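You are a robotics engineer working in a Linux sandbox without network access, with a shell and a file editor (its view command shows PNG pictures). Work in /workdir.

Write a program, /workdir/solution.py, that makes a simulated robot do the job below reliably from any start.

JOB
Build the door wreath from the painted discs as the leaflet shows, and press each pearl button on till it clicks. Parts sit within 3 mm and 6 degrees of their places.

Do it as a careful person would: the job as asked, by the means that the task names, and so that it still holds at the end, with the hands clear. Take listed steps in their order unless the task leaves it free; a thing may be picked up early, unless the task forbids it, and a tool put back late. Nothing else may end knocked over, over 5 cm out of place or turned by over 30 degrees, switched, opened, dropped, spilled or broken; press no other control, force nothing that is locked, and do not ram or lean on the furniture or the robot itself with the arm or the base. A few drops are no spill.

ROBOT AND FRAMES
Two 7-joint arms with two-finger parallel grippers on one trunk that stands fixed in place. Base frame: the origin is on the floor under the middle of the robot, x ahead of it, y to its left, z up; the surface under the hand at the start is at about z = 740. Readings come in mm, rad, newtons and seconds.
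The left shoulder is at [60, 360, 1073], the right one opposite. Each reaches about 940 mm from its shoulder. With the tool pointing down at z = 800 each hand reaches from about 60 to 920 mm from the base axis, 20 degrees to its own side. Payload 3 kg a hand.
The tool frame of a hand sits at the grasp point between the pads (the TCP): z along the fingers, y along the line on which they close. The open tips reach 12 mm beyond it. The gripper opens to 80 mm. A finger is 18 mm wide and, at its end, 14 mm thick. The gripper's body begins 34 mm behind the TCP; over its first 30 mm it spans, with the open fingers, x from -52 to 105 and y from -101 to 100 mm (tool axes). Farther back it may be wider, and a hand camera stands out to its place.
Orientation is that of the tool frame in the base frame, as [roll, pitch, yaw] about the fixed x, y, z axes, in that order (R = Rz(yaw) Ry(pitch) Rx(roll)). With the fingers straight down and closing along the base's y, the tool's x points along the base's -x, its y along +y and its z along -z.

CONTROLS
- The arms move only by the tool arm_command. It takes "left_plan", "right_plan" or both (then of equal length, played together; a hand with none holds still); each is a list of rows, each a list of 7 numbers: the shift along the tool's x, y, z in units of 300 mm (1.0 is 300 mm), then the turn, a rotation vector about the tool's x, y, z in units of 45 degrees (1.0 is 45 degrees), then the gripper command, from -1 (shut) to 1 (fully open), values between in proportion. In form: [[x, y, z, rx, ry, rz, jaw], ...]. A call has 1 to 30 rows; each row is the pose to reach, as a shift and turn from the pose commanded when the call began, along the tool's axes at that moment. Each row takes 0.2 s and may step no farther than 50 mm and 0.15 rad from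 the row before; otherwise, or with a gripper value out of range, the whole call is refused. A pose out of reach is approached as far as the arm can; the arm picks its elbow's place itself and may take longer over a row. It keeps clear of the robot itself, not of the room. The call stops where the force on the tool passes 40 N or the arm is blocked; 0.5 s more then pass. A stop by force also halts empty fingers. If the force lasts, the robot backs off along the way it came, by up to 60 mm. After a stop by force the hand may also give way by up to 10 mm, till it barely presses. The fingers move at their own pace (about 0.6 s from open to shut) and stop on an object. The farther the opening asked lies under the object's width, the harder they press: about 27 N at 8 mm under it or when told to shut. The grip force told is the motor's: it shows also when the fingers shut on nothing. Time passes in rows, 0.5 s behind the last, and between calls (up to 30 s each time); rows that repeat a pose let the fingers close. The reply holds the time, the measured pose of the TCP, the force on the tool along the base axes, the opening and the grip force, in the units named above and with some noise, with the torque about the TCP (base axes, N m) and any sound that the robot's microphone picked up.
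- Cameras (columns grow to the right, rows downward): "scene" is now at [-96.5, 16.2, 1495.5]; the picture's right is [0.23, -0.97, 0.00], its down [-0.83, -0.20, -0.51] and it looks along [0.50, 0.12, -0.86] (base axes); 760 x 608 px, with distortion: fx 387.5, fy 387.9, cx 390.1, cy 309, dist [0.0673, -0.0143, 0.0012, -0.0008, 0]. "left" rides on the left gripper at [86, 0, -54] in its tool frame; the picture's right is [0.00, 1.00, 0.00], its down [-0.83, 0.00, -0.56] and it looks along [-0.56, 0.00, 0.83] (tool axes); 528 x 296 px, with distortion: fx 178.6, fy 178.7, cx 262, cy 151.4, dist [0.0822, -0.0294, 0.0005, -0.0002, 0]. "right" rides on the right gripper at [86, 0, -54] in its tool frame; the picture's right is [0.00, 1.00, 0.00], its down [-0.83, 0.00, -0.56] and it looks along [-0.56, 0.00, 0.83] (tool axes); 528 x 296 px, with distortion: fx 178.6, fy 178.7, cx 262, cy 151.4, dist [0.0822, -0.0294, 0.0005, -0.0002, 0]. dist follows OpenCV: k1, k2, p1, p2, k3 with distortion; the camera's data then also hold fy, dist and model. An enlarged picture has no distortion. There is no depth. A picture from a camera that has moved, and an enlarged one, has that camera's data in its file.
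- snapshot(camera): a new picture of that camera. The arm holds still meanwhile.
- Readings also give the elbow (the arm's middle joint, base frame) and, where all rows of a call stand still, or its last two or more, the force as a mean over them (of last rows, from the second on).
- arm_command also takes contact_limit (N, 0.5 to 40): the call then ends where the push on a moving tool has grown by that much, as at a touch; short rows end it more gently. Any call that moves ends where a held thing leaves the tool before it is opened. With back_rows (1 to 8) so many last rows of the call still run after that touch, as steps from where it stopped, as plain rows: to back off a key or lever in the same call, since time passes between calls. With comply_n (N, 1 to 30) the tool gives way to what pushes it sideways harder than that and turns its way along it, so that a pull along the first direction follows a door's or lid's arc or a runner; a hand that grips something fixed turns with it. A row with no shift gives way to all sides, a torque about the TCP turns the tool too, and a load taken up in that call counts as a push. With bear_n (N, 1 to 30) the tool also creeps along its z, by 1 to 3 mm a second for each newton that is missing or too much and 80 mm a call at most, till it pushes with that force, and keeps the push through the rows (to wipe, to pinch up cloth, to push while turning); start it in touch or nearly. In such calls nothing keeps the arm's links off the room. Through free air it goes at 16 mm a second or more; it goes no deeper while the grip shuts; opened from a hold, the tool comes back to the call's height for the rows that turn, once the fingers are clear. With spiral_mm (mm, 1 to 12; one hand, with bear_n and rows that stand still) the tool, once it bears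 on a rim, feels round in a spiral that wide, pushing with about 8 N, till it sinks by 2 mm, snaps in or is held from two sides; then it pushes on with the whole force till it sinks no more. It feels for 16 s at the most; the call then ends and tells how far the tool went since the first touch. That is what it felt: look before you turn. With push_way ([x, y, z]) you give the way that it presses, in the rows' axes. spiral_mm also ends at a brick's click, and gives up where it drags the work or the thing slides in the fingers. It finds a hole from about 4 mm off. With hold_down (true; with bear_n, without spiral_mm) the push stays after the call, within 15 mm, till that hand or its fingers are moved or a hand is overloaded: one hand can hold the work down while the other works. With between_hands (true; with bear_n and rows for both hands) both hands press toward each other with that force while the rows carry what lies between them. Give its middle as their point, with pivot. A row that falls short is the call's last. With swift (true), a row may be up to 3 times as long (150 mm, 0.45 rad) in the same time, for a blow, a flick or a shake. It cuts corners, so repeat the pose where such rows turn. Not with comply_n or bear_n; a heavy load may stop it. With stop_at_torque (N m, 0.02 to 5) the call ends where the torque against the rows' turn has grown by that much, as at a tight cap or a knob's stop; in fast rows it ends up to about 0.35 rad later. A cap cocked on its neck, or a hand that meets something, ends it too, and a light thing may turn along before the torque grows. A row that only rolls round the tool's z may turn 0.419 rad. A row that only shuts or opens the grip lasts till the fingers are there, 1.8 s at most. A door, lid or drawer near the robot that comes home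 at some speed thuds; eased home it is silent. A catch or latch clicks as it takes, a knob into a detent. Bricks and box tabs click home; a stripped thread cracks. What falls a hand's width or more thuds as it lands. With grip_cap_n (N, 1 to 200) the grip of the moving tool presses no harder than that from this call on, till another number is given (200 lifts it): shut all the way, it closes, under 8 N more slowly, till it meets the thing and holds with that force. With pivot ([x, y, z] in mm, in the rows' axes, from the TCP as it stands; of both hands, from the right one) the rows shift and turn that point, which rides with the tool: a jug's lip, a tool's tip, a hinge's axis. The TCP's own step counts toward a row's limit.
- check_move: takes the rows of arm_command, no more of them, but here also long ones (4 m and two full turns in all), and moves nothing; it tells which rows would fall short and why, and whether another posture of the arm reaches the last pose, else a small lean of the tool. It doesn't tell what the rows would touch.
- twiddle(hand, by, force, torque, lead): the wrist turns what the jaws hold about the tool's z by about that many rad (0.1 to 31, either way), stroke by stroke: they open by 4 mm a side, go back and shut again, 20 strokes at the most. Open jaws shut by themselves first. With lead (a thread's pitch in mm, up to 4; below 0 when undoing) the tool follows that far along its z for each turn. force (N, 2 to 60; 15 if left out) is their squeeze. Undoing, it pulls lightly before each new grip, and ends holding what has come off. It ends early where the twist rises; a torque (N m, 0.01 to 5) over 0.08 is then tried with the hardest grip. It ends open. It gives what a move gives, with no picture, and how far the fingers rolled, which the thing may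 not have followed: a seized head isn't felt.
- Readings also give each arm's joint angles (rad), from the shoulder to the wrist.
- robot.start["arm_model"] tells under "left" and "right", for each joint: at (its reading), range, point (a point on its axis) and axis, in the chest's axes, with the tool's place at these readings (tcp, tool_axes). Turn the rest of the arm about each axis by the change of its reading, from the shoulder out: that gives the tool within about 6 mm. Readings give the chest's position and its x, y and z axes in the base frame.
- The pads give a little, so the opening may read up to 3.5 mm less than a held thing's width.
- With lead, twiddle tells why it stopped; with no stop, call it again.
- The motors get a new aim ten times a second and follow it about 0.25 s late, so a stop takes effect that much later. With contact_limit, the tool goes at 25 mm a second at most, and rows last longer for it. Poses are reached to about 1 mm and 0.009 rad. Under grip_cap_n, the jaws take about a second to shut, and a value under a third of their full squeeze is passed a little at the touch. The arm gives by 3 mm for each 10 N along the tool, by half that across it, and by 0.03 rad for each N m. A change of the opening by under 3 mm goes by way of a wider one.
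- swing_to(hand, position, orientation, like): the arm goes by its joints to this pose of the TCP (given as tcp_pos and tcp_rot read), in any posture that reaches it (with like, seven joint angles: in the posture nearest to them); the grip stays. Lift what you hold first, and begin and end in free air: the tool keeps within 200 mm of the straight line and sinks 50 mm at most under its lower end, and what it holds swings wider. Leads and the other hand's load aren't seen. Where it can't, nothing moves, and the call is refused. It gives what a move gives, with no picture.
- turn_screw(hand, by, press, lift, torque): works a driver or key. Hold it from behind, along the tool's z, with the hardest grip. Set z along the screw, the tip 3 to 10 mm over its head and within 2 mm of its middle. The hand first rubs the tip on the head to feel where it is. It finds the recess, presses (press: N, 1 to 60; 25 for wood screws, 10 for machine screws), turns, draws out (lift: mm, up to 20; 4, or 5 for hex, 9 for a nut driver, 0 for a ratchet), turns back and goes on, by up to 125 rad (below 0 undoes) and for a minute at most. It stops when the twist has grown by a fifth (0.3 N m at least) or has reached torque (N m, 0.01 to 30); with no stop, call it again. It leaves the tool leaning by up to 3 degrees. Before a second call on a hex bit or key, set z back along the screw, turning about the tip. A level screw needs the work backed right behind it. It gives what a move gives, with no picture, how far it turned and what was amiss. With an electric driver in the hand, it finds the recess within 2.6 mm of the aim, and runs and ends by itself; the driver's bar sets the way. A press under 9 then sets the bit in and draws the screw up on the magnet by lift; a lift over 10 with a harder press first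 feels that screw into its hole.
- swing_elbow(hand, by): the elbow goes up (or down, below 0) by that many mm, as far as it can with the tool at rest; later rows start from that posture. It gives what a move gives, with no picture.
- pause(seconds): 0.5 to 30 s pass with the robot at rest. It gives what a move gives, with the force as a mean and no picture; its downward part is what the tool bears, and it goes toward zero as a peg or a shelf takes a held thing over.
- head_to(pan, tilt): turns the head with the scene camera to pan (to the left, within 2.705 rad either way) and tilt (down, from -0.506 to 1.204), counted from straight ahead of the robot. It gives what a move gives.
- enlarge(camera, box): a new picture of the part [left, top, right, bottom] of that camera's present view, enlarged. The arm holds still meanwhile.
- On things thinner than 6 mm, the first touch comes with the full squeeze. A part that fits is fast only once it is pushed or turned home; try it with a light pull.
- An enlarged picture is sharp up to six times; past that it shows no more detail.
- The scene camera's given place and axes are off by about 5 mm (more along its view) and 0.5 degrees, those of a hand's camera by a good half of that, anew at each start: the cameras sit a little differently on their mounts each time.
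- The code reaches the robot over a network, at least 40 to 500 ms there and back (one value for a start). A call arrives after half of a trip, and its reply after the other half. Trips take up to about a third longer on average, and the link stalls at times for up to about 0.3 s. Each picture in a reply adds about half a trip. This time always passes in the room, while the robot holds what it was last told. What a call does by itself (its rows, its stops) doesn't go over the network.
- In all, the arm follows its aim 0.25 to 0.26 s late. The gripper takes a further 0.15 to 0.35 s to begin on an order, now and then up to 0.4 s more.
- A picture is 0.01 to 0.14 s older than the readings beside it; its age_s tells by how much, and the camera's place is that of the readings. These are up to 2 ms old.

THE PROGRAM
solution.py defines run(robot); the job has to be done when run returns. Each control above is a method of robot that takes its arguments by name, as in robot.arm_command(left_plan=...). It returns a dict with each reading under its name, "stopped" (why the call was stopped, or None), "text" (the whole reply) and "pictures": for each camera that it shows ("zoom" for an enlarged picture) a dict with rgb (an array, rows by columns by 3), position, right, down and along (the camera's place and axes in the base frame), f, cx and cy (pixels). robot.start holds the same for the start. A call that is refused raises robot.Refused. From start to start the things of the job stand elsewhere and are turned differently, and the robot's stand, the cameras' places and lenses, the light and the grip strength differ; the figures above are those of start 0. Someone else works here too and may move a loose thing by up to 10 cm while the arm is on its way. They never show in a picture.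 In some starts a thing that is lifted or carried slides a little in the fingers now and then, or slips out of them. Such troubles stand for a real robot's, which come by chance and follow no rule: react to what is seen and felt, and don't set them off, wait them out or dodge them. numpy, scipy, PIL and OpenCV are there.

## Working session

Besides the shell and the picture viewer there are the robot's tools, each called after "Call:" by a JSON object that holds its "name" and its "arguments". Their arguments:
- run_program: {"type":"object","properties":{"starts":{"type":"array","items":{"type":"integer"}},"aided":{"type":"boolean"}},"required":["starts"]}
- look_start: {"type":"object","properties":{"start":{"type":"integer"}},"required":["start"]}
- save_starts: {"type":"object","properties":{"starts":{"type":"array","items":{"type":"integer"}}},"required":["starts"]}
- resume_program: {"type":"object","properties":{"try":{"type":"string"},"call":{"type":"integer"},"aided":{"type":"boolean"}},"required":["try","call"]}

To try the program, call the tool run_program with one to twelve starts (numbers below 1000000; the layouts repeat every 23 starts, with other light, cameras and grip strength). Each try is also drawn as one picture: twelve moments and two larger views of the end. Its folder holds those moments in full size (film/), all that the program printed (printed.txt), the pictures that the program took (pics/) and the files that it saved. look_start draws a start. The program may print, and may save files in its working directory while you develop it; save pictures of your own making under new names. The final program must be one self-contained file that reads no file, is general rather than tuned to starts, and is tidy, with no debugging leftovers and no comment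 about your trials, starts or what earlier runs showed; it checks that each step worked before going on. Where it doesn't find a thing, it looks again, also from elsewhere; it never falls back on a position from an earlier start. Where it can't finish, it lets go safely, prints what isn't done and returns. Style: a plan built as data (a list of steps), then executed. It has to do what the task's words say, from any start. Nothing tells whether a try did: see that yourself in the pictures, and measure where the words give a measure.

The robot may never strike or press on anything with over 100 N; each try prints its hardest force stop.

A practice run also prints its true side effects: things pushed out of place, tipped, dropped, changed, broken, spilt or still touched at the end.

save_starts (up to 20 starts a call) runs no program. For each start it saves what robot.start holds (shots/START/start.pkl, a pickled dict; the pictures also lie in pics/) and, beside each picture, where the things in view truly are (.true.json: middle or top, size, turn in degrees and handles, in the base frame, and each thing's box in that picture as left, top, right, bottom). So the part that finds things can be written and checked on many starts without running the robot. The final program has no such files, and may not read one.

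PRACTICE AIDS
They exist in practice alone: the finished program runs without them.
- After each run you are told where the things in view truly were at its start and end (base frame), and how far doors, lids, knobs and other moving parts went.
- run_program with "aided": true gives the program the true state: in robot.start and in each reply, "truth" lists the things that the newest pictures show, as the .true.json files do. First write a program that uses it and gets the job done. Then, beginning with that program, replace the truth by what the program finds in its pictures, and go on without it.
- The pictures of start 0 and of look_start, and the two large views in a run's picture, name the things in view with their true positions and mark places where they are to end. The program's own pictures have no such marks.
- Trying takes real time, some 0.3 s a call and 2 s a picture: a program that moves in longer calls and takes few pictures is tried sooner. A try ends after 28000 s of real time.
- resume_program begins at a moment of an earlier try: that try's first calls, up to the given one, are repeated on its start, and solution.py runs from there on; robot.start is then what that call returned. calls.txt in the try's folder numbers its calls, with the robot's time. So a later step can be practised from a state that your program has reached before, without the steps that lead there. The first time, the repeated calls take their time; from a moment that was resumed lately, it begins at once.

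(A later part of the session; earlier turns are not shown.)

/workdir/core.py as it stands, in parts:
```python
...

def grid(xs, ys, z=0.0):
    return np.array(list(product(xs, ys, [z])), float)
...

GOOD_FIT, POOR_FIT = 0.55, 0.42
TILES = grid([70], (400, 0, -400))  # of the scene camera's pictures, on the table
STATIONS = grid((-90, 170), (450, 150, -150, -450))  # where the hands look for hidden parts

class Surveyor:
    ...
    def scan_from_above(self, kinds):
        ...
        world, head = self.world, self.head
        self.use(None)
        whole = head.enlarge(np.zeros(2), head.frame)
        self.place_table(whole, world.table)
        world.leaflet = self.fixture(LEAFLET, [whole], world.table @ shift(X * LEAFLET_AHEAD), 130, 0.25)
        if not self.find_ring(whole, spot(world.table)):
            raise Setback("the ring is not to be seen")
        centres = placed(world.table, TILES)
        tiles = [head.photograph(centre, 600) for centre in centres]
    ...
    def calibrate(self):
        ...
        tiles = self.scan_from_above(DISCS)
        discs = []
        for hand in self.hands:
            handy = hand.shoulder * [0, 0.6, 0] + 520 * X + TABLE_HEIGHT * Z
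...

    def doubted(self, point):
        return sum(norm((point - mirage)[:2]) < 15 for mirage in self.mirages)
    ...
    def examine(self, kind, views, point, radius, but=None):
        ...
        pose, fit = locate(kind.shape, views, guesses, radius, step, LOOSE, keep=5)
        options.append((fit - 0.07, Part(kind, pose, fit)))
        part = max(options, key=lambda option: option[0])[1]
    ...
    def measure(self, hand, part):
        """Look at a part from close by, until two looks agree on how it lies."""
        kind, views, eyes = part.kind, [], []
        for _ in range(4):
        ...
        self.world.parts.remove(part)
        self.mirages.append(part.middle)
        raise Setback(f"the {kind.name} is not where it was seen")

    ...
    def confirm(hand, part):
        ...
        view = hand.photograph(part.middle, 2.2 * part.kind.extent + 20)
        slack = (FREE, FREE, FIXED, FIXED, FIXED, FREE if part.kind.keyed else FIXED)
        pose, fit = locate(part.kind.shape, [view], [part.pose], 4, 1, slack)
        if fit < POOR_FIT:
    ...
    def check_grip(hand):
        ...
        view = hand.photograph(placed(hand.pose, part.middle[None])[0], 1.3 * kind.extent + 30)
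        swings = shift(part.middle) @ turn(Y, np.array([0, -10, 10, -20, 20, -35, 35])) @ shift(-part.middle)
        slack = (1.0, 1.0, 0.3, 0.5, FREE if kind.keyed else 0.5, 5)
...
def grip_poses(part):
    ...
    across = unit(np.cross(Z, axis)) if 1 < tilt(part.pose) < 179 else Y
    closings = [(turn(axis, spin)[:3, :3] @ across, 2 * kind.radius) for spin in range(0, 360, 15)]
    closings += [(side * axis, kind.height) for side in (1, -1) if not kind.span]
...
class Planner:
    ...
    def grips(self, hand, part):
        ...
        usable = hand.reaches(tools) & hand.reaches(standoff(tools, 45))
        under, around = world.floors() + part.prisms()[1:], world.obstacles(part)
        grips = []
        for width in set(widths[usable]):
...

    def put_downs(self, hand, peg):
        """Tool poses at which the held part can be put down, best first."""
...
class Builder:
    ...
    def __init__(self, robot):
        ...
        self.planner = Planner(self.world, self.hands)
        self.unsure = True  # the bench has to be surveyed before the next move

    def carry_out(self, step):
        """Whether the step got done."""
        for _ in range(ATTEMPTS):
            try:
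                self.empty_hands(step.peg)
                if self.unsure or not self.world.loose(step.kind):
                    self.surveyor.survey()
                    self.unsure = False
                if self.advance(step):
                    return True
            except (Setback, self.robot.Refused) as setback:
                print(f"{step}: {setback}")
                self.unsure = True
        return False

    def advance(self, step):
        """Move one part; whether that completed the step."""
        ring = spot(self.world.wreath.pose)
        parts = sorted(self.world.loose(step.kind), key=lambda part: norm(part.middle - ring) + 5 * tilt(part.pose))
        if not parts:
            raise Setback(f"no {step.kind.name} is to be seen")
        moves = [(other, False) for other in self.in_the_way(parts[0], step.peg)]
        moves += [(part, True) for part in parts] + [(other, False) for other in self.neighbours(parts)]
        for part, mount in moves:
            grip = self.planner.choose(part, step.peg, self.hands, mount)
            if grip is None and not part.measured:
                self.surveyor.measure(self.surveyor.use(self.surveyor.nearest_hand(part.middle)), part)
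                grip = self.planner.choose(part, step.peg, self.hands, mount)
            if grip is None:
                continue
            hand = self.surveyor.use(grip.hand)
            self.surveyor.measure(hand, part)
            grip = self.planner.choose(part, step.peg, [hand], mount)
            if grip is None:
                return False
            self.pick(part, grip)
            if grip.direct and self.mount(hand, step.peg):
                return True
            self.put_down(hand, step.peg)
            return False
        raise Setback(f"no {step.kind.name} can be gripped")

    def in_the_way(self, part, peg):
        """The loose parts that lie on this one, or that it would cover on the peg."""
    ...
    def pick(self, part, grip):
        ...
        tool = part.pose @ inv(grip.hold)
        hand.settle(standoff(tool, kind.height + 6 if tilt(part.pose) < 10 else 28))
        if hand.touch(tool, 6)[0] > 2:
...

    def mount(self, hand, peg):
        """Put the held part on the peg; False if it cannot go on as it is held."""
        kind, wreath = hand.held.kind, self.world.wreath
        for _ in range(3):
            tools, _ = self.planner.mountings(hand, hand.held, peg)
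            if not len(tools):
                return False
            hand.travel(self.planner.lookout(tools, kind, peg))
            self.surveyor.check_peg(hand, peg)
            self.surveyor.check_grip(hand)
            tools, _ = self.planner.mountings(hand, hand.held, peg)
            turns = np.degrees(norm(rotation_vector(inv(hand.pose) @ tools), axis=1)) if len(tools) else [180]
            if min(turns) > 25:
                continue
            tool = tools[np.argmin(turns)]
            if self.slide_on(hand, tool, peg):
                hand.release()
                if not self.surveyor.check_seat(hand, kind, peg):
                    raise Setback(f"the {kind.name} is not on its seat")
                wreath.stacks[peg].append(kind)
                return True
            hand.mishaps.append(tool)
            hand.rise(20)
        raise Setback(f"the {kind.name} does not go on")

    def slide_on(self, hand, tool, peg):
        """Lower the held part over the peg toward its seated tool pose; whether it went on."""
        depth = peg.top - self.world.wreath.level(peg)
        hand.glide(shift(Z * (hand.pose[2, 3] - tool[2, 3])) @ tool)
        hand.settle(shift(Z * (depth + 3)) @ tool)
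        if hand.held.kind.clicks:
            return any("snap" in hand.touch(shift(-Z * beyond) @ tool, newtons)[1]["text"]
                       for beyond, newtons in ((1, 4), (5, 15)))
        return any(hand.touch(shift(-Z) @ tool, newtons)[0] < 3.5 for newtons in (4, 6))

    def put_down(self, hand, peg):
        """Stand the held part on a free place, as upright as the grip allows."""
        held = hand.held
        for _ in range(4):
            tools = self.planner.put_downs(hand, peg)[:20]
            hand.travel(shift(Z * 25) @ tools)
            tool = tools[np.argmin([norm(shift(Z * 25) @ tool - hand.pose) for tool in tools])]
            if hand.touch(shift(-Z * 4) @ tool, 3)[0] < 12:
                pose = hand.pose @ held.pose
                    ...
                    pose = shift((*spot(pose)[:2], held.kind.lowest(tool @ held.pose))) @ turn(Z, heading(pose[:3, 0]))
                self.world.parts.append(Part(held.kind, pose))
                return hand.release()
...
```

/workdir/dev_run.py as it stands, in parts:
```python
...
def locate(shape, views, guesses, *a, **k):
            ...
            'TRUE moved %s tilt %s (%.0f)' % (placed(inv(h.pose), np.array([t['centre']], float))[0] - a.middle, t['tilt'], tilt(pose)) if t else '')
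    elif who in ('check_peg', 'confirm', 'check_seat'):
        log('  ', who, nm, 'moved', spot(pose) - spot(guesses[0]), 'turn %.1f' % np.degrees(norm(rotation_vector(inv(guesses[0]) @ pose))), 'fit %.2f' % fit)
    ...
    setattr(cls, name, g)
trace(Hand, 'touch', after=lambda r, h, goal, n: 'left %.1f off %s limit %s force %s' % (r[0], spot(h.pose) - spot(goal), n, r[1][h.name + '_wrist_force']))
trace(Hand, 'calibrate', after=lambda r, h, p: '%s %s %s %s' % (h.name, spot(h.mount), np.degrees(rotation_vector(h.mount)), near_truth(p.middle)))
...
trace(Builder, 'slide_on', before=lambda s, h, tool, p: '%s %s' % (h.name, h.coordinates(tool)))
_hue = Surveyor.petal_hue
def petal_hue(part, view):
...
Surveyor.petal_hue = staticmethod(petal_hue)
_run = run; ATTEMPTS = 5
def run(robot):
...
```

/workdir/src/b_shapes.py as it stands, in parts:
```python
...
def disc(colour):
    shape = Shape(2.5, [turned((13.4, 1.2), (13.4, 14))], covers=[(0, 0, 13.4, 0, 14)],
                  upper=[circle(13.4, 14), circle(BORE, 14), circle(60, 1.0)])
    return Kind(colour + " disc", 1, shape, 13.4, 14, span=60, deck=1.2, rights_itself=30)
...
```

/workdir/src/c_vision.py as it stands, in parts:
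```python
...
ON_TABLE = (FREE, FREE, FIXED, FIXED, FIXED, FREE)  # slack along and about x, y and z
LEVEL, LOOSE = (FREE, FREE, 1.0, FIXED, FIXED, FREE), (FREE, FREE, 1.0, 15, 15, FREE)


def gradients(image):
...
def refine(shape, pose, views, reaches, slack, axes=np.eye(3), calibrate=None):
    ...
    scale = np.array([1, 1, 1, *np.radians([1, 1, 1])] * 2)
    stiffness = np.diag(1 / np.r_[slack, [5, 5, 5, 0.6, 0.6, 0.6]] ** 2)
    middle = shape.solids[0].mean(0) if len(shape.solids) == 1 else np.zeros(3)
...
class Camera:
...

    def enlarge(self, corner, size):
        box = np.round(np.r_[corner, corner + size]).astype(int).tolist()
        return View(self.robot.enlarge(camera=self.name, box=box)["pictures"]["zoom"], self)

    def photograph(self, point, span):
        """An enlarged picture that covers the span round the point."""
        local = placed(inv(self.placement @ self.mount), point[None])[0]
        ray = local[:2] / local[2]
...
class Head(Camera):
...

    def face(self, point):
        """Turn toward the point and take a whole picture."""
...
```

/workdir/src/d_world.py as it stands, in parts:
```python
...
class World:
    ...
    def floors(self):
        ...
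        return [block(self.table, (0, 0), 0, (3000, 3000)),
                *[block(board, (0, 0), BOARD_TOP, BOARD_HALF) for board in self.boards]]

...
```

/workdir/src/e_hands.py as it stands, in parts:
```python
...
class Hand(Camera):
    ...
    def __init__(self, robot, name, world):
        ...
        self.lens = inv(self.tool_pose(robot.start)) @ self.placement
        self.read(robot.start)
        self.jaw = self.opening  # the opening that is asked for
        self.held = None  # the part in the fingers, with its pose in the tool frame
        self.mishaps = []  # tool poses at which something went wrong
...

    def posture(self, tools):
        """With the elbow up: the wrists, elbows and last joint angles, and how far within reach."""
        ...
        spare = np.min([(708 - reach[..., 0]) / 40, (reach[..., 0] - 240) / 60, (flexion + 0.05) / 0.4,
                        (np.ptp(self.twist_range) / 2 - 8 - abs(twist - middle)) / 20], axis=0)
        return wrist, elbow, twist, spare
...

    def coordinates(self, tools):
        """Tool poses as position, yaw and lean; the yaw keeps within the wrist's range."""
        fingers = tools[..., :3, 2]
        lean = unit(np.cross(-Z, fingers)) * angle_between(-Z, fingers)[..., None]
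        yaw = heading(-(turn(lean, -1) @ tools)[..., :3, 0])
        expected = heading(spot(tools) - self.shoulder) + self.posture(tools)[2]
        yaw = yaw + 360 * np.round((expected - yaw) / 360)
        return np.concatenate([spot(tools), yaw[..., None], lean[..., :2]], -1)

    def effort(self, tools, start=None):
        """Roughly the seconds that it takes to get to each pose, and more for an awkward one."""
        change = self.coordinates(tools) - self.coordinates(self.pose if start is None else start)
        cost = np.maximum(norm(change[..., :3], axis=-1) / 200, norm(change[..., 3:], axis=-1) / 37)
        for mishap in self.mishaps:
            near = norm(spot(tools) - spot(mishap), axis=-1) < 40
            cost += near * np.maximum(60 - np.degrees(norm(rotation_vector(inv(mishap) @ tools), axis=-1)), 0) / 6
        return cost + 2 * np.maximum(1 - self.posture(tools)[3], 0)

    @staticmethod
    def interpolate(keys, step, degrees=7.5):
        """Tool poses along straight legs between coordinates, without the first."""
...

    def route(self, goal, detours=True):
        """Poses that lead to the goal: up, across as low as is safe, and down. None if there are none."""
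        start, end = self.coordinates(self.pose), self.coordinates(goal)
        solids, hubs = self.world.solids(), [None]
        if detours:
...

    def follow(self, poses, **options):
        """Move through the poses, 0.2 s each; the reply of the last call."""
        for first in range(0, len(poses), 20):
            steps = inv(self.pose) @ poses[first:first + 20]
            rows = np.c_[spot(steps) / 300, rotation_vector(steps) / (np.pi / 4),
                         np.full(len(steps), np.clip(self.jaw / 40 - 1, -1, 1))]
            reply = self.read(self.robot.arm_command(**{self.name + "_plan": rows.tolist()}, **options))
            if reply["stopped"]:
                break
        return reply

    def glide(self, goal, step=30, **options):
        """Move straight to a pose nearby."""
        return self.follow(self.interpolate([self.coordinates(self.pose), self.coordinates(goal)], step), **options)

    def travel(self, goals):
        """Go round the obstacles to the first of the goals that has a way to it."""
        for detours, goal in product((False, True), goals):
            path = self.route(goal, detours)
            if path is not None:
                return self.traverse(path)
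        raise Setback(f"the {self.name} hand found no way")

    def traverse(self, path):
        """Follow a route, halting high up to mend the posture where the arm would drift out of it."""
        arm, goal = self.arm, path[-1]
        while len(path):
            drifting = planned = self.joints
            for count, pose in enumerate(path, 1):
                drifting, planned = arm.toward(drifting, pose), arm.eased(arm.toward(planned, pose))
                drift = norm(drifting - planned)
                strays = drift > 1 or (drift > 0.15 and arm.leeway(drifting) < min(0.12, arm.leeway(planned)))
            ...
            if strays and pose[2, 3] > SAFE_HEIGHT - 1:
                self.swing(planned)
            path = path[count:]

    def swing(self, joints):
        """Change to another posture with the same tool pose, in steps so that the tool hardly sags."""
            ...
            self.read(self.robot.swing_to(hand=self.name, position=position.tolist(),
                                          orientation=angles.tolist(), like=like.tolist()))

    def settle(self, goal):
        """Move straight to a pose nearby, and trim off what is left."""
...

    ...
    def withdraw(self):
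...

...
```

```bash
cd /workdir && python3 - <<'E'
from ed import *
# --- hands: commanded pose, twist coordinates, gentle touches
sub('e','''        self.read(robot.start)
        self.jaw''','''        self.read(robot.start)
        self.aim = self.pose  # the pose that is commanded; rows count from it
        self.jaw''')
sub('e','''    def posture(self, tools):''','''    def enlarge(self, corner, size):
        view = super().enlarge(corner, size)
        self.placement = view.given
        self.pose = view.tool = view.given @ inv(self.lens)
        return view

    def posture(self, tools):''')
sub('e','(np.ptp(self.twist_range) / 2 - 8 - abs(twist - middle)) / 20]','(np.ptp(self.twist_range) / 2 - 14 - abs(twist - middle)) / 20]')
between('e','    def coordinates(self, tools):','    def effort(','''    def coordinates(self, tools):
        """Tool poses as position, twist and lean. The twist is the yaw as the wrist has to turn it."""
        fingers = tools[..., :3, 2]
        lean = unit(np.cross(-Z, fingers)) * angle_between(-Z, fingers)[..., None]
        twist = heading(-(turn(lean, -1) @ tools)[..., :3, 0]) - heading(spot(tools) - self.shoulder)
        twist = twist + 360 * np.round((self.posture(tools)[2] - twist) / 360)
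        return np.concatenate([spot(tools), twist[..., None], lean[..., :2]], -1)

    def poses(self, keys):
        """The tool poses that have these coordinates."""
        yaws = keys[..., 3] + heading(keys[..., :3] - self.shoulder)
        return shift(keys[..., :3]) @ turn(keys[..., 4:] @ np.eye(2, 3), 1) @ fingers_down(yaws)

''')
between('e','    @staticmethod\n    def interpolate','    def route(','''    def interpolate(self, keys, step, degrees=7.5):
        """Tool poses along straight legs between coordinates, without the first."""
        rows = []
        for start, end in zip(keys, keys[1:]):
            shares = np.linspace(0, 1, 25)
            fine = self.poses(start + np.outer(shares, end - start))
            run = np.r_[0, np.cumsum(np.maximum(norm(np.diff(spot(fine), axis=0), axis=1) / step,
                                                turn_between(fine[:-1], fine[1:]) / degrees))]
            marks = np.linspace(0, run[-1], int(np.ceil(run[-1] - 1e-3)) + 1)[1:]
            rows += list(start + np.outer(np.interp(marks, run, shares), end - start))
        return self.poses(np.array(rows or keys[-1:]))

''')
sub('e','start, end = self.coordinates(self.pose), self.coordinates(goal)\n        solids','start, end = self.coordinates(self.aim), self.coordinates(goal)\n        solids')
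sub('e','cost += near * np.maximum(60 - np.degrees(norm(rotation_vector(inv(mishap) @ tools), axis=-1)), 0) / 6','cost += near * np.maximum(60 - turn_between(mishap, tools), 0) / 6')
between('e','    def follow(self','    def traverse(','''    def follow(self, poses, **options):
        """Move through the poses, 0.2 s each, and come to rest; the reply of the last call."""
        for first in range(0, len(poses), 27):
            part = poses[first:first + 27]
            fast = norm(spot(part[-1]) - spot(part[-2] if len(part) > 1 else self.aim)) > 8
            steps = inv(self.aim) @ np.array([*part, *[part[-1]] * (2 * fast)])
            rows = np.c_[spot(steps) / 300, rotation_vector(steps) / (np.pi / 4),
                         np.full(len(steps), np.clip(self.jaw / 40 - 1, -1, 1))]
            reply = self.read(self.robot.arm_command(**{self.name + "_plan": rows.tolist()}, **options))
            astray = norm(spot(self.pose) - spot(part[-1])) > 4 or turn_between(self.pose, part[-1]) > 2.5
            self.aim = blend(part[-1], self.pose, 1 if reply["stopped"] or astray else 0.25)
            if reply["stopped"]:
                break
        return reply

    def glide(self, goal, step=30, **options):
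        """Move straight to a pose nearby."""
        return self.follow(self.interpolate([self.coordinates(self.aim), self.coordinates(goal)], step), **options)

    def travel(self, goals):
        """Go round the obstacles to the first of the goals that has a way to it, if need be by way of a rest."""
        for rested in (False, True):
            if rested:
                self.recover()
            for detours, goal in product((False, True), goals):
                path = self.route(goal, detours)
                if path is not None:
                    return self.traverse(path)
        raise Setback(f"the {self.name} hand found no way")

''')
between('e','    def settle(self','    def release(','''    def move(self, goal, step=30):
        """Move straight to a pose nearby, through free air."""
        if self.glide(goal, step)["stopped"]:
            raise Setback(f"the {self.name} hand was stopped")

    def touch(self, goal, newtons, step=3):
        """Move slowly toward a pose until something resists; how far is left to go, and the reply."""
        way = unit(spot(goal) - spot(self.aim))
        reply = self.glide(goal, step, contact_limit=newtons)
        return dot(spot(goal) - spot(self.pose), way), reply

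    def set_jaw(self, opening):
        self.jaw = opening
        self.follow(np.array([self.aim]))

    def rise(self, height, step=10):
        self.move(shift(Z * height) @ self.aim, step)

''')
sub('e','''                                          orientation=angles.tolist(), like=like.tolist()))
''','''                                          orientation=angles.tolist(), like=like.tolist()))
        self.aim = self.pose
''')
sub('e','start, end = self.coordinates(self.pose), self.coordinates(shift(self.shoulder','start, end = self.coordinates(self.aim), self.coordinates(shift(self.shoulder')
sub('e','''        yaw = self.coordinates(self.pose)[3]
''','''        yaw = heading(-self.pose[:3, 0])
''')
sub('a','''def grid(''','''def turn_between(a, b):
    """The angles between the orientations of poses."""
    return np.degrees(norm(rotation_vector(inv(a) @ b), axis=-1))


def blend(a, b, share):
    """The pose that lies that share of the way from one pose to another."""
    return a @ shift(share * spot(inv(a) @ b)) @ turn(rotation_vector(inv(a) @ b), np.degrees(share))


def grid(''')
E
grep -n "withdraw\|park" src/*.py
```

```text
src/e_hands.py:298:    def withdraw(self):
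src/e_hands.py:303:    def park(self):
src/g_survey.py:20:                other.park()
src/g_survey.py:48:            hand.withdraw()
```

```bash
cd /workdir && python3 - <<'E'
from ed import *
between('e','    def swing(self','    def move(','''    def swing(self, joints, pose=None):
        """Change to another posture in small steps; if a pose is given, the tool keeps to it."""
        for like in np.linspace(self.joints, joints, int(norm(joints - self.joints) / 0.65) + 2)[1:]:
            tool = self.arm.chain(like)[0] if pose is None else pose
            angles = Rotation.from_matrix(tool[:3, :3]).as_euler("xyz")
            self.read(self.robot.swing_to(hand=self.name, position=spot(tool).tolist(),
                                          orientation=angles.tolist(), like=like.tolist()))
            self.aim = self.pose

    def recover(self):
        """Go up and, if that way is clear, by the joints to the posture of rest."""
        self.rise(max(TABLE_HEIGHT + 180 - self.aim[2, 3], 0), step=20)
        tools = np.array([self.arm.chain(joints)[0] for joints in np.linspace(self.joints, self.rest, 40)])
        gaps = self.clearance(tools, self.world.solids(), loaded=True)
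        if gaps.min() > min(14, gaps[0] - 0.5):
            self.swing(self.rest)

''')
sub('e','self.swing(planned)','self.swing(planned, self.aim)')
sub('e','''end[2]), start[3:]], end], 45))
''','''end[2]), start[3:]], end], 45))
        self.rest = self.joints
''')
sub('e','''        self.jaw = self.opening  #''','''        self.rest = self.joints  # a plain posture to return to
        self.jaw = self.opening  #''')
sub('e','''        if min(agreement(shape, pose, [view], 0.4) for view in views) < 0.5:''','''        for drop in pose[2, 3] - TABLE_HEIGHT - np.array([0, BOARD_TOP]):
            if abs(drop) < 4 and tilt(pose) < 1.5:
                self.mount = self.mount @ shift(drop * self.lens[2, :3])
                pose = refine(shape, shift(-Z * drop) @ pose, views, (2, 1.5, 1, 1, 0.7),
                              (FREE, FREE, FIXED, 5, 5, FREE), calibrate=self)
        if min(agreement(shape, pose, [view], 0.4) for view in views) < 0.5:''')
sub('b','''    shape = Shape(2.5, [turned((13.4, 1.2), (13.4, 14))], covers=[(0, 0, 13.4, 0, 14)],
                  upper=[circle(13.4, 14), circle(BORE, 14), circle(60, 1.0)])''','''    hub, plate = turned((13.4, 1.2), (13.4, 13.55), (12.95, 14)), np.vstack([circle(60, 0), circle(60, 1.2)])
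    shape = Shape(2.5, [hub, plate], upper=[circle(13.27, 13.87), circle(BORE, 14)], covers=[(0, 0, 13.4, 0, 14)])''')
sub('d','block(board, (0, 0), BOARD_TOP, BOARD_HALF) for','block(board, (0, 0), BOARD_TOP, BOARD_HALF, 2.5) for')
sub('c','''    def face(self, point):''','''    def align(self, seen, true):
        """Set the mount so that the camera's lines of sight to the seen points meet the true ones."""
        rows = [np.diag(1 / MOUNT_SLACK)]
        gaps = [np.zeros(6)]
        for ray, point in zip(unit(placed(inv(self.placement), seen)), placed(inv(self.placement), true)):
            rows.append(np.cross(ray, np.r_[np.eye(3), np.radians(np.cross(np.eye(3), point))]).T)
            gaps.append(np.cross(ray, point))
        change = np.linalg.lstsq(np.vstack(rows), np.concatenate(gaps), rcond=None)[0]
        self.mount = shift(change[:3]) @ turn(change[3:], 1)

    def face(self, point):''')
sub('c','np.r_[slack, [5, 5, 5, 0.6, 0.6, 0.6]]','np.r_[slack, MOUNT_SLACK]')
sub('c','''(FREE, FREE, 1.0, 15, 15, FREE)
''','''(FREE, FREE, 1.0, 15, 15, FREE)
MOUNT_SLACK = np.array([5, 5, 5, 0.6, 0.6, 0.6])  # of a camera
''')
between('g','        discs = []\n','    def doubted','''        discs, seen = [], []
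        for hand in self.hands:
            handy = hand.shoulder * [0, 0.6, 0] + 520 * X + TABLE_HEIGHT * Z
            choices = [part for part in self.world.parts if part not in discs]
            if not choices:
                raise Setback("too few discs are to be seen")
            discs.append(min(choices, key=lambda part: norm(part.middle - handy) + 20 * tilt(part.pose)
                             + 300 * self.doubted(part.middle)))
            seen.append(discs[-1].middle)
            try:
                self.use(hand).calibrate(discs[-1])
            except Setback:
                self.mirages.append(seen[-1])
                raise
        self.head.align(np.array(seen), np.array([part.middle for part in discs]))
        both = Shape(2.5, [placed(part.pose, solid) for part in discs for solid in part.kind.shape.solids])
        refine(both, np.eye(4), tiles, (4, 3, 2, 1, 1), [FIXED] * 6, calibrate=self.head)
        if min(agreement(part.kind.shape, part.pose, tiles, 1) for part in discs) < GOOD_FIT:
            raise Setback("the cameras disagree about the discs")
        self.calibrated, self.world.doubt, self.mirages = True, 3.0, []

''')
sub('g','''        options.append((fit - 0.07, Part(kind, pose, fit)))''','''        options.append((fit - (0.07 if kind.span or views[-1].tool is not None else 0.13), Part(kind, pose, fit)))''')
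sub('g','kind, views, eyes = part.kind, [], []','kind, seen, views, eyes = part.kind, part.middle, [], []')
sub('g','''        self.mirages.append(part.middle)
        raise Setback(f"the {kind.name} is not where''','''        self.mirages.append(seen)
        raise Setback(f"the {kind.name} is not where''')
sub('g','slack = (FREE, FREE, FIXED, FIXED, FIXED, FREE if part.kind.keyed else FIXED)\n        pose, fit = locate(part.kind.shape','slack = (FREE, FREE, 0.05, FIXED, FIXED, FREE if part.kind.keyed else FIXED)\n        pose, fit = locate(part.kind.shape')
between('g','        swings = shift(part.middle)',None,'''        closing = hand.pose[:3, 1]
        down = unit(closing * closing[2] - Z)
        axes, spin = np.column_stack([np.cross(down, closing), down, closing]), FREE if kind.keyed else 0.5
        slid = shift(np.outer((0, 2, 4, 7), down)) @ hand.pose @ part.pose
        pose, fit = locate(kind.shape, [view], slid, 0, 1, (0.35, 3, 0.3, 0.5, spin, 1.5), axes)
        swung = shift(part.middle) @ turn(Y, np.array([0, -5, 5, -10, 10, -20, 20, -35, 35])) @ shift(-part.middle)
        other, other_fit = locate(kind.shape, [view], hand.pose @ swung @ part.pose, 8, 1, (1, 1, 0.3, 0.5, spin, 5), axes)
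        if max(fit, other_fit) < POOR_FIT:
            raise Setback(f"the {kind.name} sits badly in the fingers")
        part.pose = inv(hand.pose) @ (other if other_fit > fit + 0.08 else pose)

    def check_peg(self, hand, peg):
        """Measure the peg with the camera of the hand that is about to use it; whether it is there."""
        wreath = self.world.wreath
        if peg.square:
            self.track_wreath(hand)
        view = hand.photograph((wreath.tip(peg) + spot(wreath.seat(peg))) / 2, 60)
        slack = (FREE, FREE, FIXED, FIXED, FIXED, FIXED)
        pose, fit = locate(wreath.peg_shape(peg), [view], [wreath.pose], 6, 0.7, slack)
        if fit > POOR_FIT:
            wreath.pose = pose
        return fit > POOR_FIT

    def seat_gap(self, hand, kind, peg):
        """How far over the peg's seat a part of the kind sits, or None; a doubt needs a second look."""
        wreath, eyes, gaps = self.world.wreath, [], []
        for _ in range(3):
            if eyes or norm(spot(hand.pose) - wreath.tip(peg)) > 80:
                hand.travel(hand.vantages(wreath.tip(peg), 140, 35, unlike=eyes)[:12])
            self.track_wreath(hand)
            seat = wreath.seat(peg)
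            view = hand.photograph(spot(seat) + Z * kind.height / 2, 2.2 * kind.extent + 35)
            eyes.append(view.eye)
            slack = (0.5, 0.5, FREE, 1, 1, FREE if kind.keyed else FIXED)
            pose, fit = locate(kind.shape, [view], shift(np.outer((0, 2, 4, 7, 11), Z)) @ seat, 1, 1, slack)
            offset = spot(pose) - spot(seat)
            if fit > POOR_FIT and norm(offset[:2]) < 2.5 and turn_between(seat, pose) < 5:
                gaps.append(offset[2])
                if abs(gaps[-1]) < SEAT_GAP or len(gaps) > 1:
                    return gaps[-1]
        return None

    def track_wreath(self, hand):
        """Follow small shifts and turns of the wreath, in a wide picture from where the hand is."""
        wreath = self.world.wreath
        view = hand.enlarge(np.zeros(2), hand.frame)
        guesses = wreath.pose @ turn(Z, np.arange(-4, 5))
        pose, fit = locate(wreath.shape(), [view], guesses, 9, 1.5, ON_TABLE, keep=3)
        if fit > POOR_FIT:
            wreath.pose = pose

    def find_wreath(self):
        """Look for the wreath with the scene camera, with both hands out of the way."""
        self.use(None)
        whole = self.head.enlarge(np.zeros(2), self.head.frame)
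        if not self.find_ring(whole, spot(self.world.table)):
            raise Setback("the ring is not to be seen")
        return whole
''')
sub('g','''        self.use(None)
        whole = head.enlarge(np.zeros(2), head.frame)
        self.place_table''','''        whole = self.find_wreath()
        self.place_table''')
sub('g','''        if not self.find_ring(whole, spot(world.table)):
            raise Setback("the ring is not to be seen")
        centres''','''        centres''')
sub('g','GOOD_FIT, POOR_FIT = 0.55, 0.42\n','GOOD_FIT, POOR_FIT = 0.55, 0.42\nSEAT_GAP = 2.5\n')
# --- builder
sub('i','''        self.unsure = True  # the bench has to be surveyed before the next move
''','''        self.unsure = True  # the bench has to be surveyed before the next move
        self.placer = None  # the hand that has left a part on a peg, until that is checked
        self.clicked = False
''')
between('i','    def carry_out','    def in_the_way','''    def carry_out(self, step):
        """Whether the step got done."""
        for _ in range(ATTEMPTS):
            try:
                self.empty_hands(step.peg)
                if self.unsure or not (self.placer or self.world.loose(step.kind)):
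                    self.surveyor.survey()
                    self.unsure = False
                if not self.placer:
                    self.advance(step)
                if self.placer and self.check(step):
                    return True
            except (Setback, self.robot.Refused) as setback:
                print(f"{step}: {setback}")
                self.unsure = True
        return False

    def advance(self, step):
        """Move one part: onto the peg if that can be done, or else to where that gets easier."""
        ring = spot(self.world.wreath.pose)
        parts = sorted(self.world.loose(step.kind),
                       key=lambda part: norm(part.middle - ring) + 5 * tilt(part.pose) + 1000 * (part.fit < GOOD_FIT))
        if not parts:
            raise Setback(f"no {step.kind.name} is to be seen")
        moves = [(other, False) for other in self.in_the_way(parts[0], step.peg)]
        moves += [(part, True) for part in parts] + [(other, False) for other in self.neighbours(parts)]
        for part, mount in moves:
            grip = self.planner.choose(part, step.peg, self.hands, mount)
            if grip is None and not part.measured:
                self.surveyor.measure(self.surveyor.use(self.surveyor.nearest_hand(part.middle)), part)
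                grip = self.planner.choose(part, step.peg, self.hands, mount)
            if grip is None:
                continue
            hand = self.surveyor.use(grip.hand)
            self.surveyor.measure(hand, part)
            grip = self.planner.choose(part, step.peg, [hand], mount)
            if grip is not None:
                self.pick(part, grip)
                if not (grip.direct and self.mount(hand, step.peg)):
                    self.put_down(hand, step.peg)
            return
        raise Setback(f"no {step.kind.name} can be gripped")

    def check(self, step):
        """Whether the part that was left on the peg is home. One that is not gets a push."""
        hand, kind, peg = self.surveyor.use(self.placer), step.kind, step.peg
        gap = self.surveyor.seat_gap(hand, kind, peg)
        if gap is None:
            self.placer = None
            raise Setback(f"the {kind.name} is not on its peg")
        if abs(gap) > SEAT_GAP or (kind.clicks and not self.clicked):
            self.push_home(hand, kind, peg, gap)
            return False
        self.placer = None
        self.world.wreath.stacks[peg].append(kind)
        return True

''')
sub('i','hand.settle(standoff(tool, kind.height + 6','hand.move(standoff(tool, kind.height + 6')
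between('i','    def mount(self','    def put_down','''    def mount(self, hand, peg):
        """Put the held part on the peg; False if it cannot go on as it is held."""
        kind, offsets = hand.held.kind, [0, 1.3, -1.3]  # along the camera's view, where it is least sure
        for _ in range(6):
            tools, _ = self.planner.mountings(hand, hand.held, peg)
            if not len(tools) or not offsets:
                return False
            hand.travel(self.planner.lookout(tools, kind, peg))
            if not self.surveyor.check_peg(hand, peg):
                self.surveyor.find_wreath()
                continue
            self.surveyor.check_grip(hand)
            tools, _ = self.planner.mountings(hand, hand.held, peg)
            turns = turn_between(hand.pose, tools) if len(tools) else [180]
            if min(turns) > 25:
                continue
            tool = tools[np.argmin(turns)]
            if self.slide_on(hand, shift(unit(tool[:3, 0] * [1, 1, 0]) * offsets.pop(0)) @ tool, peg):
                self.placer = hand
                hand.release()
                return True
            hand.rise(max(tool[2, 3] + peg.top - self.world.wreath.level(peg) + 15 - hand.pose[2, 3], 5))
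        raise Setback(f"the {kind.name} does not go on")

    def slide_on(self, hand, tool, peg):
        """Lower the held part over the peg toward its seated tool pose; whether it went on."""
        depth = peg.top - self.world.wreath.level(peg)
        hand.move(shift(Z * (hand.aim[2, 3] - tool[2, 3])) @ tool)
        hand.move(shift(Z * (depth + 2.5)) @ tool, step=8)
        entered = shift(Z * (depth - 5)) @ tool
        if all(hand.touch(entered, newtons, step=1)[0] > 1.8 for newtons in (4, 6)):
            return False
        if hand.held.kind.clicks:
            self.clicked = self.press(hand, tool)
            return True
        return any(hand.touch(shift(-Z) @ tool, newtons)[0] < 3.5 for newtons in (4, 6))

    @staticmethod
    def press(hand, tool):
        """Press toward a seated tool pose, harder if need be; whether it clicked."""
        return any("snap" in hand.touch(shift(-Z * newtons / 2.5) @ tool, newtons, step=1)[1]["text"]
                   for newtons in (8, 15, 22))

    def push_home(self, hand, kind, peg, gap):
        """Push a part down its peg with the fingertips."""
        wreath = self.world.wreath
        hand.jaw = 11 if wreath.level(peg) + kind.height < peg.top + 1 else 0
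        tools = wreath.seat(peg) @ shift(Z * (kind.height + FINGERTIP)) @ YAWS @ fingers_down()
        tools = tools[hand.reaches(tools) & (hand.clearance(tools, self.world.solids(), hand.jaw) > 1)]
        tools = tools[np.argsort(hand.effort(tools))]
        over = shift(Z * max(gap + 8, peg.top - wreath.level(peg) - kind.height + 8))
        hand.travel(over @ tools)
        tool = tools[np.argmin(turn_between(hand.pose, tools))]
        hand.touch(tool, 4, step=2)
        if kind.clicks:
            self.press(hand, tool)
            self.clicked = True
        hand.jaw = 40
        hand.rise(gap + 30)

''')
sub('i','''            if hand.touch(shift(-Z * 4) @ tool, 3)[0] < 12:''','''            if hand.touch(shift(-Z * 4) @ tool, 3, step=2)[0] < 12:''')
sub('i','''                self.world.parts.append(Part(held.kind, pose))''','''                self.world.parts.append(Part(held.kind, pose, 1.0))''')
sub('dev_run.py',"""    elif who in ('check_peg', 'confirm', 'check_seat'):""","""    elif who in ('check_peg', 'confirm', 'seat_gap', 'track_wreath'):
        if who == 'track_wreath': guesses = guesses[4:]""")
sub('dev_run.py',"lambda r, h, goal, n: 'left","lambda r, h, goal, n, **k: 'left")
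sub('dev_run.py',"_hue = Surveyor","trace(Hand, 'recover', before=lambda h: h.name)\ntrace(Builder, 'push_home', before=lambda s, h, k, p, gap: gap)\n_hue = Surveyor")
E
./mk.sh dev_run.py && cat t6.py | head -40; grep -n "turned_by\|settle" src/*.py; cat mont.py
```

```text
# offline planning smoke test on start 0
import pickle, time, json
from core import *
np.set_printoptions(precision=1,suppress=True,linewidth=200)
class R: start=pickle.load(open('shots/0/start.pkl','rb'))
B=Builder(R); w=B.world; w.table=shift((448,190,740)); w.leaflet=w.table@shift(X*191); w.boards=[w.table@shift(p) for p in BOARD_PLACES]; w.wreath.pose=shift((448,194,740)); w.doubt=3
def add(k,c,lean=0,b=0):
    p=shift(c)@turn(polar(1,b+90),lean)@shift(-Z*k.height/2); p=shift(Z*((749.2 if c[2] else 740)-k.lowest(p)))@p; w.parts.append(Part(k,p))
for k,c in [(SHORT,(606,346,0)),(VIOLET,(353,570,1)),(TALL,(336,-337,0)),(YELLOW,(353,-190,1)),(SHORT,(309,431,1)),(PINK,(456,440,1)),(TALL,(456,-193,1)),(BLUE,(456,-60,1)),(RED,(559,570,1)),(WHITE,(559,-190,1)),(BOW,(566,440,1)),(BUTTERFLY,(577,-60,1)),(PEARL,(573,709,0)),(PEARL,(304,-58,1)),(PEARL,(270,306,0))]: add(k,c)
add(TALL,(349,25,0),90,90); add(SHORT,(428,725,0),90,0); add(PEARL,(350,715,0),180,0); add(PEARL,(275,20,0),90,30); add(PEARL,(395,-335,0),90,100)
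for st in PLAN:
    part=w.loose(st.kind)[0]; t=time.time()
    for i in range(4):
        t=time.time(); g=B.planner.choose(part,st.peg,B.hands)
        if g is None: print(st,'NONE'); break
        h=g.hand; h.pose=part.pose@inv(g.hold); h.opening=g.width-1.5
        print(st.kind.name,part.middle,'tilt %.0f'%tilt(part.pose),h.name,g.direct,'%.1f'%g.cost,g.width,g.play,h.coordinates(h.pose),'%.1fs'%(time.time()-t))
        w.parts.remove(part); h.held=Part(part.kind,the_right_way_up(part.kind,g.hold))
        if g.direct: break
        t=time.time(); T=B.planner.put_downs(h,st.peg); p=T[0]@h.held.pose; print('   put',h.coordinates(T[0]),'tilt %.0f'%tilt(p),len(T),'%.1fs'%(time.time()-t))
        lv=part.kind.lowest(p); lean=0 if tilt(p)<part.kind.rights_itself else 90
        add(part.kind,(*spot(p)[:2],lv>745),lean,heading(p[:3,2])); part=w.parts[-1]
    h.held=None; w.wreath.stacks[st.peg].append(st.kind)
import sys, cv2, numpy as np
def mont(ims, cols, out, scale=1.0):
    ims=[cv2.imread(i) if isinstance(i,str) else i for i in ims]
    ims=[cv2.resize(i,None,fx=scale,fy=scale,interpolation=cv2.INTER_CUBIC if scale>1 else cv2.INTER_AREA) if scale!=1 else i for i in ims]
    h=max(i.shape[0] for i in ims); w=max(i.shape[1] for i in ims)
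    rows=(len(ims)+cols-1)//cols
    M=np.zeros((rows*h,cols*w,3),np.uint8)
    for k,i in enumerate(ims):
        if i.ndim==2: i=cv2.cvtColor(i,cv2.COLOR_GRAY2BGR)
        M[k//cols*h:k//cols*h+i.shape[0],k%cols*w:k%cols*w+i.shape[1]]=i
    cv2.imwrite(out,M)
if __name__=='__main__':
    mont(sys.argv[4:],int(sys.argv[2]),sys.argv[1],float(sys.argv[3]))
def find(key):
    import glob
    a=str(key).split('.'); return glob.glob('/workdir/runs/%03d_start%s'%(int(a[0]),a[1] if len(a)>1 else '*'))[0]
```

```bash
cd /workdir && python3 - <<'E'
from ed import *
sub('i','''        self.placer = None  # the hand that has left a part on a peg, until that is checked
''','''        self.placer = None  # the hand that has left a part on the present step's peg
''')
between('i','    def carry_out','    def advance','''    def carry_out(self, step):
        """Whether the step got done."""
        self.placer = None
        for _ in range(ATTEMPTS):
            try:
                self.empty_hands(step.peg)
                if self.placer and self.check(step):
                    return True
                if self.unsure or not self.world.loose(step.kind):
                    self.surveyor.survey()
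                    self.unsure = False
                self.advance(step)
            except (Setback, self.robot.Refused) as setback:
                print(f"{step}: {setback}")
                self.unsure = True
        return False

''')
between('i','    def check(self','    def in_the_way','''    def check(self, step):
        """Whether the part that was left on the peg is home. One that is not gets a push."""
        hand, kind, peg = self.surveyor.use(self.placer), step.kind, step.peg
        for _ in range(3):
            gap = self.surveyor.seat_gap(hand, kind, peg)
            if gap is None:
                print(f"{step}: it is not on its peg")
                self.unsure = True
                return False
            if abs(gap) < SEAT_GAP and (self.clicked or not kind.clicks):
                self.world.wreath.stacks[peg].append(kind)
                return True
            self.push_home(hand, kind, peg, gap)
        raise Setback(f"the {kind.name} does not go home")

''')
sub('dev_run.py','ATTEMPTS = 5','ATTEMPTS = 7')
sub('t6.py','h=g.hand; h.pose=part.pose@inv(g.hold);','h=g.hand; h.pose=part.pose@inv(g.hold);')
E
./mk.sh dev_run.py && python3 t6.py | cut -c1-150 | head -40
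```

```text
picture 2, short spacer at 150 degrees from the hanger NONETraceback (most recent call last):
  File "/workdir/t6.py", line 23, in <module>
    h.held=None; w.wreath.stacks[st.peg].append(st.kind)
    ^
NameError: name 'h' is not defined
```

```bash
cd /workdir && cat > /tmp/d.py <<'E'
exec(open('t6.py').read().split('for st in PLAN')[0])
part=w.loose(SHORT)[0]
for h in B.hands:
    G=B.planner.grips(h,part); print(h.name,len(G))
    if G:
        g=G[0]; goal=standoff(part.pose@inv(g.hold),45); print(h.coordinates(goal), h.coordinates(h.aim))
        p=h.interpolate([h.coordinates(h.aim),h.coordinates(goal)],45); print(len(p), h.coordinates(p)); print(h.clearance(p,w.solids()), h.arm.can_follow(h.joints,p), h.route(goal) is not None)
E
python3 /tmp/d.py 2>&1 || PYTHONPATH=. python3 /tmp/d.py
```

```text
left 0
right 0
```

```bash
cd /workdir && cat > /tmp/d.py <<'E'
exec(open('t6.py').read().split('for st in PLAN')[0])
part=w.loose(SHORT)[0]
tools,widths,costs=grip_poses(part)
for h in B.hands:
    u=h.reaches(tools)&h.reaches(standoff(tools,45)); print(h.name,len(tools),u.sum())
    a=h.clearance(tools[u],w.floors(),27); b=h.clearance(tools[u],w.obstacles(part),27); print((a>1.2).sum(),(b>1.2).sum(),((a>1.2)&(b>1.2)).sum(), b[a>1.2].max(), a[b>1.2].max())
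print([prism_gaps(s,part.middle) for s in w.floors()])
E
python3 /tmp/d.py
```

```text
left 5880 4047
431 217 0 -2.535130580712142 -0.7330154189164659
right 5880 0Traceback (most recent call last):
  File "/tmp/d.py", line 6, in <module>
    a=h.clearance(tools[u],w.floors(),27); b=h.clearance(tools[u],w.obstacles(part),27); print((a>1.2).sum(),(b>1.2).sum(),((a>1.2)&(b>1.2)).sum(), b[a>1.2].max(), a[b>1.2].max())
                                                                                                                                                    ~~~~~~~~~~~~^^
    return umr_maximum(a, axis, None, out, keepdims, initial, where)
ValueError: zero-size array to reduction operation maximum which has no identity
```

```bash
cd /workdir && grep -v -E 'sightings|hue|fixture|calibrate|find_ring' runs/011_start0/log.txt | cut -c1-200 | grep -E "choose short|measure short"; grep fixture runs/011_start0/log.txt | head -12
```

```text
[82 70s]    choose short spacer at [605.8 345.3 746. ] tilt 0: left direct True cost 11.7 width 21.8 play 2.5 tool [607.1 344.6 756.7 -30.   -7.  -12.1] (0.2 cpu)
[84 87s]    measure short spacer left 1 [606.2 345.3 746. ] tilt 0 fit 0.75 TRUE short spacer err [ 0.2 -0.7  0. ] tilt 0
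[84 87s]    choose short spacer at [606.2 345.3 746. ] tilt 0: left direct True cost 11.5 width 21.8 play 2.5 tool [607.5 344.6 756.7 -30.   -7.  -12.1] (0.2 cpu)
[112 122s]    choose short spacer at [427.6 726.8 746. ] tilt 0: left direct True cost 5.1 width 21.8 play 5.5 tool [427.6 726.8 754.   90.   -0.   -0. ] (0.4 cpu)
[115 130s]    measure short spacer left 1 [427.7 727.7 746. ] tilt 0 fit 0.76 TRUE short spacer err [-0.3 -1.3  0. ] tilt 0
[115 130s]    choose short spacer at [427.7 727.7 746. ] tilt 0: left direct True cost 2.4 width 21.8 play 5.5 tool [427.7 727.7 754.   90.   -0.   -0. ] (0.3 cpu)
[146 167s]    choose short spacer at [312.2 422.1 760.1] tilt 90: left direct False cost 56.4 width 21.8 play 5.5 tool [317.6 416.6 770.1 -45.5  39.9  39.3] (0.2 cpu)
[148 170s]    measure short spacer left 1 [309.1 430.5 755.2] tilt 0 fit 0.69 TRUE short spacer err [ 0.1 -0.5  0.2] tilt 0
[152 177s]    measure short spacer left 2 [309.1 430.5 755.2] tilt 0 fit 0.77 TRUE short spacer err [ 0.1 -0.5  0.2] tilt 0
[152 177s]    choose short spacer at [309.1 430.5 755.2] tilt 0: left direct True cost 8.8 width 21.8 play 5.5 tool [ 309.   430.4  766.  -135.   -14.8   14.8] (0.2 cpu)
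[169 202s]    choose short spacer at [697.1 -81.3 754.3] tilt 99: left direct False cost 52.9 width 21.8 play 5.5 tool [ 692.6  -85.2  759.5 -138.9   32.2  -36.9] (0.4 cpu)
[171 205s]    measure short spacer left 1 [703.  -77.  750.9] tilt 90 fit 0.64 TRUE short spacer err [ 1.  -0.   0.9] tilt 90
[174 214s]    measure short spacer left 2 [702.8 -77.1 750.9] tilt 90 fit 0.70 TRUE short spacer err [ 0.8 -0.1  0.9] tilt 90
[174 214s]    choose short spacer at [702.8 -77.1 750.9] tilt 90: left direct False cost 51.2 width 21.8 play 5.5 tool [697.3 -81.9 758.8  41.2  13.8 -15.8] (0.1 cpu)
[188 237s]    choose short spacer at [ 696.8 -215.9  746. ] tilt 0: right direct True cost 2.9 width 21.8 play 5.5 tool [ 696.8 -215.9  754.   -15.     0.    -0. ] (0.6 cpu)
[201 258s]    measure short spacer right 1 [ 697.2 -216.1  746. ] tilt 0 fit 0.79 TRUE short spacer err [-0.8  0.9  0. ] tilt 0
[201 258s]    choose short spacer at [ 697.2 -216.1  746. ] tilt 0: right direct True cost 1.7 width 21.8 play 5.5 tool [ 697.2 -216.1  754.   -90.     0.    -0. ] (0.5 cpu)
[7 8s]    fixture  [459.1 197.  740. ] yaw 0.2 fit 0.80
[10 11s]    fixture  [459.1 196.9 740. ] yaw 0.2 fit 0.79
[10 11s]    fixture  [651.6 201.7 740. ] yaw 0.2 fit 0.66
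[14 11s]    fixture  [466.4 515.2 740. ] yaw 0.4 fit 0.72
[14 11s]    fixture  [ 468.3 -115.7  740. ] yaw 0.2 fit 0.69
[56 70s]    fixture  [447.8 187.8 740. ] yaw 0.0 fit 0.80
[56 70s]    fixture  [638.8 191.1 740. ] yaw -0.1 fit 0.66
[60 70s]    fixture  [455.1 504.6 740. ] yaw 0.1 fit 0.57
[60 70s]    fixture  [ 455.8 -125.3  740. ] yaw 0.0 fit 0.64
[503 689s]    fixture  [447.8 187.9 740. ] yaw 0.0 fit 0.79
[503 689s]    fixture  [638.7 191.2 740. ] yaw -0.1 fit 0.65
[507 689s]    fixture  [455.3 504.6 740. ] yaw 0.1 fit 0.64
```

```bash
cd /workdir && python3 - <<'E'
from ed import *
sub('d','BOARD_TOP, BOARD_HALF, 2.5) for','BOARD_TOP, BOARD_HALF, 0.8) for')
sub('h','''        under, around = world.floors() + part.prisms()[1:], world.obstacles(part)
''','''        level = part.kind.lowest(part.pose)
        under = [floor for floor in world.floors() if floor[2] < level + 4] + part.prisms()[1:]
        around = [floor for floor in world.floors() if floor[2] >= level + 4] + world.obstacles(part)
''')
sub('h','for spin in range(0, 360, 15)]','for spin in np.arange(0, 360, 7.5)]')
E
./mk.sh dev_run.py && python3 t6.py | cut -c1-150 | head -40
```

```text
picture 2, short spacer at 150 degrees from the hanger NONETraceback (most recent call last):
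  File "/workdir/t6.py", line 23, in <module>
    h.held=None; w.wreath.stacks[st.peg].append(st.kind)
    ^
NameError: name 'h' is not defined
```

```bash
cd /workdir && cat > /tmp/d.py <<'E'
exec(open('t6.py').read().split('for st in PLAN')[0])
part=w.loose(SHORT)[0]
tools,widths,costs=grip_poses(part)
h=B.hands[0]
u=h.reaches(tools)&h.reaches(standoff(tools,45))&(widths>20); tools=tools[u]
C=np.array([h.clearance(tools,s,26.8) for s in (w.floors()[:1],w.floors()[1:],w.surroundings(),w.pins(),w.things(part))]).T
for k in np.argsort(-C.min(1))[:8]: print(h.coordinates(tools[k]),C[k])
print(w.boards[0][:3,3],w.leaflet[:3,3])
E
PYTHONPATH=. python3 /tmp/d.py; python3 ov.py 11.0 'measure short|confirm short' 80 90 2 1.5
```

```text
2Traceback (most recent call last):
  File "/tmp/d.py", line 1, in <module>
    exec(open('t6.py').read().split('for st in PLAN')[0])
    ~~~~^^^^^^^^^^^^^^^^^^^^^^^^^^^^^^^^^^^^^^^^^^^^^^^^^
  File "<string>", line 3, in <module>
  File "/workdir/core.py", line 9, in <module>
    import cv2
ModuleNotFoundError: No module named 'cv2'
```

View /workdir/v/a.png

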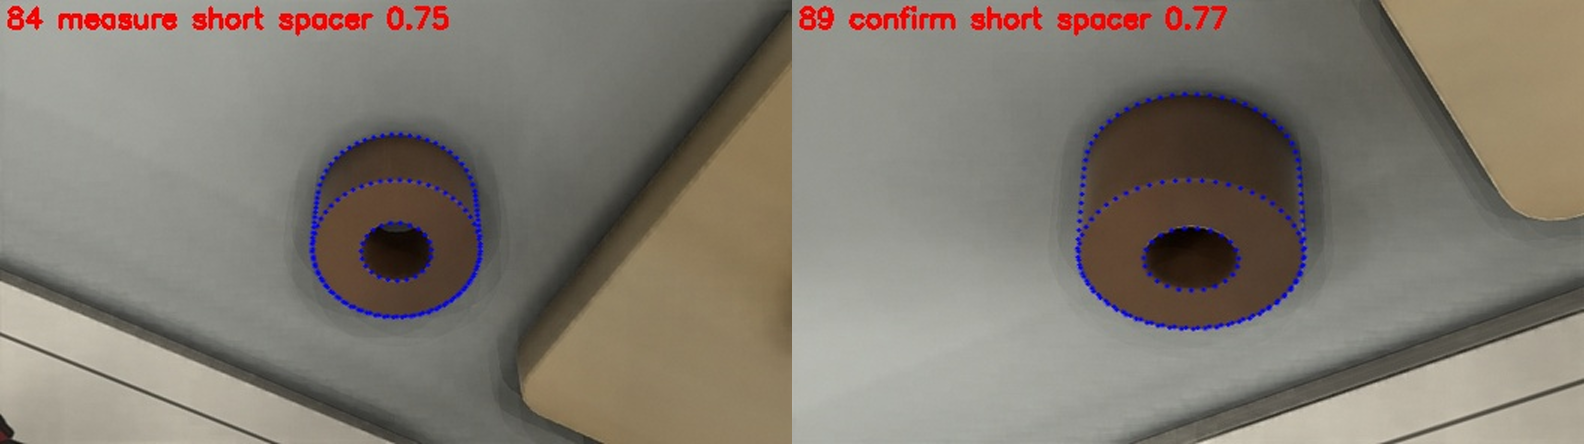

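```bash
cd /workdir && python3 /tmp/d.py
```

```text
[600.1 342.6 756.7  31.8   7.  -12.1] [ 2.8  1.   6.1 15.  15. ]
[ 600.1  342.6  756.7 -148.2    7.   -12.1] [ 2.8  1.   6.1 15.  15. ]
[606.8 345.5 758.6 -28.5  -7.  -12.1] [ 4.7  0.8  8.9 15.  15. ]
[608.2 344.7 758.4 -28.4  -3.5  -6.1] [ 5.2  0.8  1.9 15.  15. ]
[ 600.5  342.8  754.7 -148.2    7.   -12.1] [ 0.8  0.7  4.8 15.  15. ]
[600.5 342.8 754.7  31.8   7.  -12.1] [ 0.8  0.7  4.8 15.  15. ]
[608.4 344.6 756.4 -28.4  -3.5  -6.1] [ 3.2  0.9  0.7 15.  15. ]
[607.3 345.3 756.7 -28.5  -7.  -12.1] [ 2.8  0.7  7.6 15.  15. ]
[456. 505. 740.] [639. 190. 740.]
```

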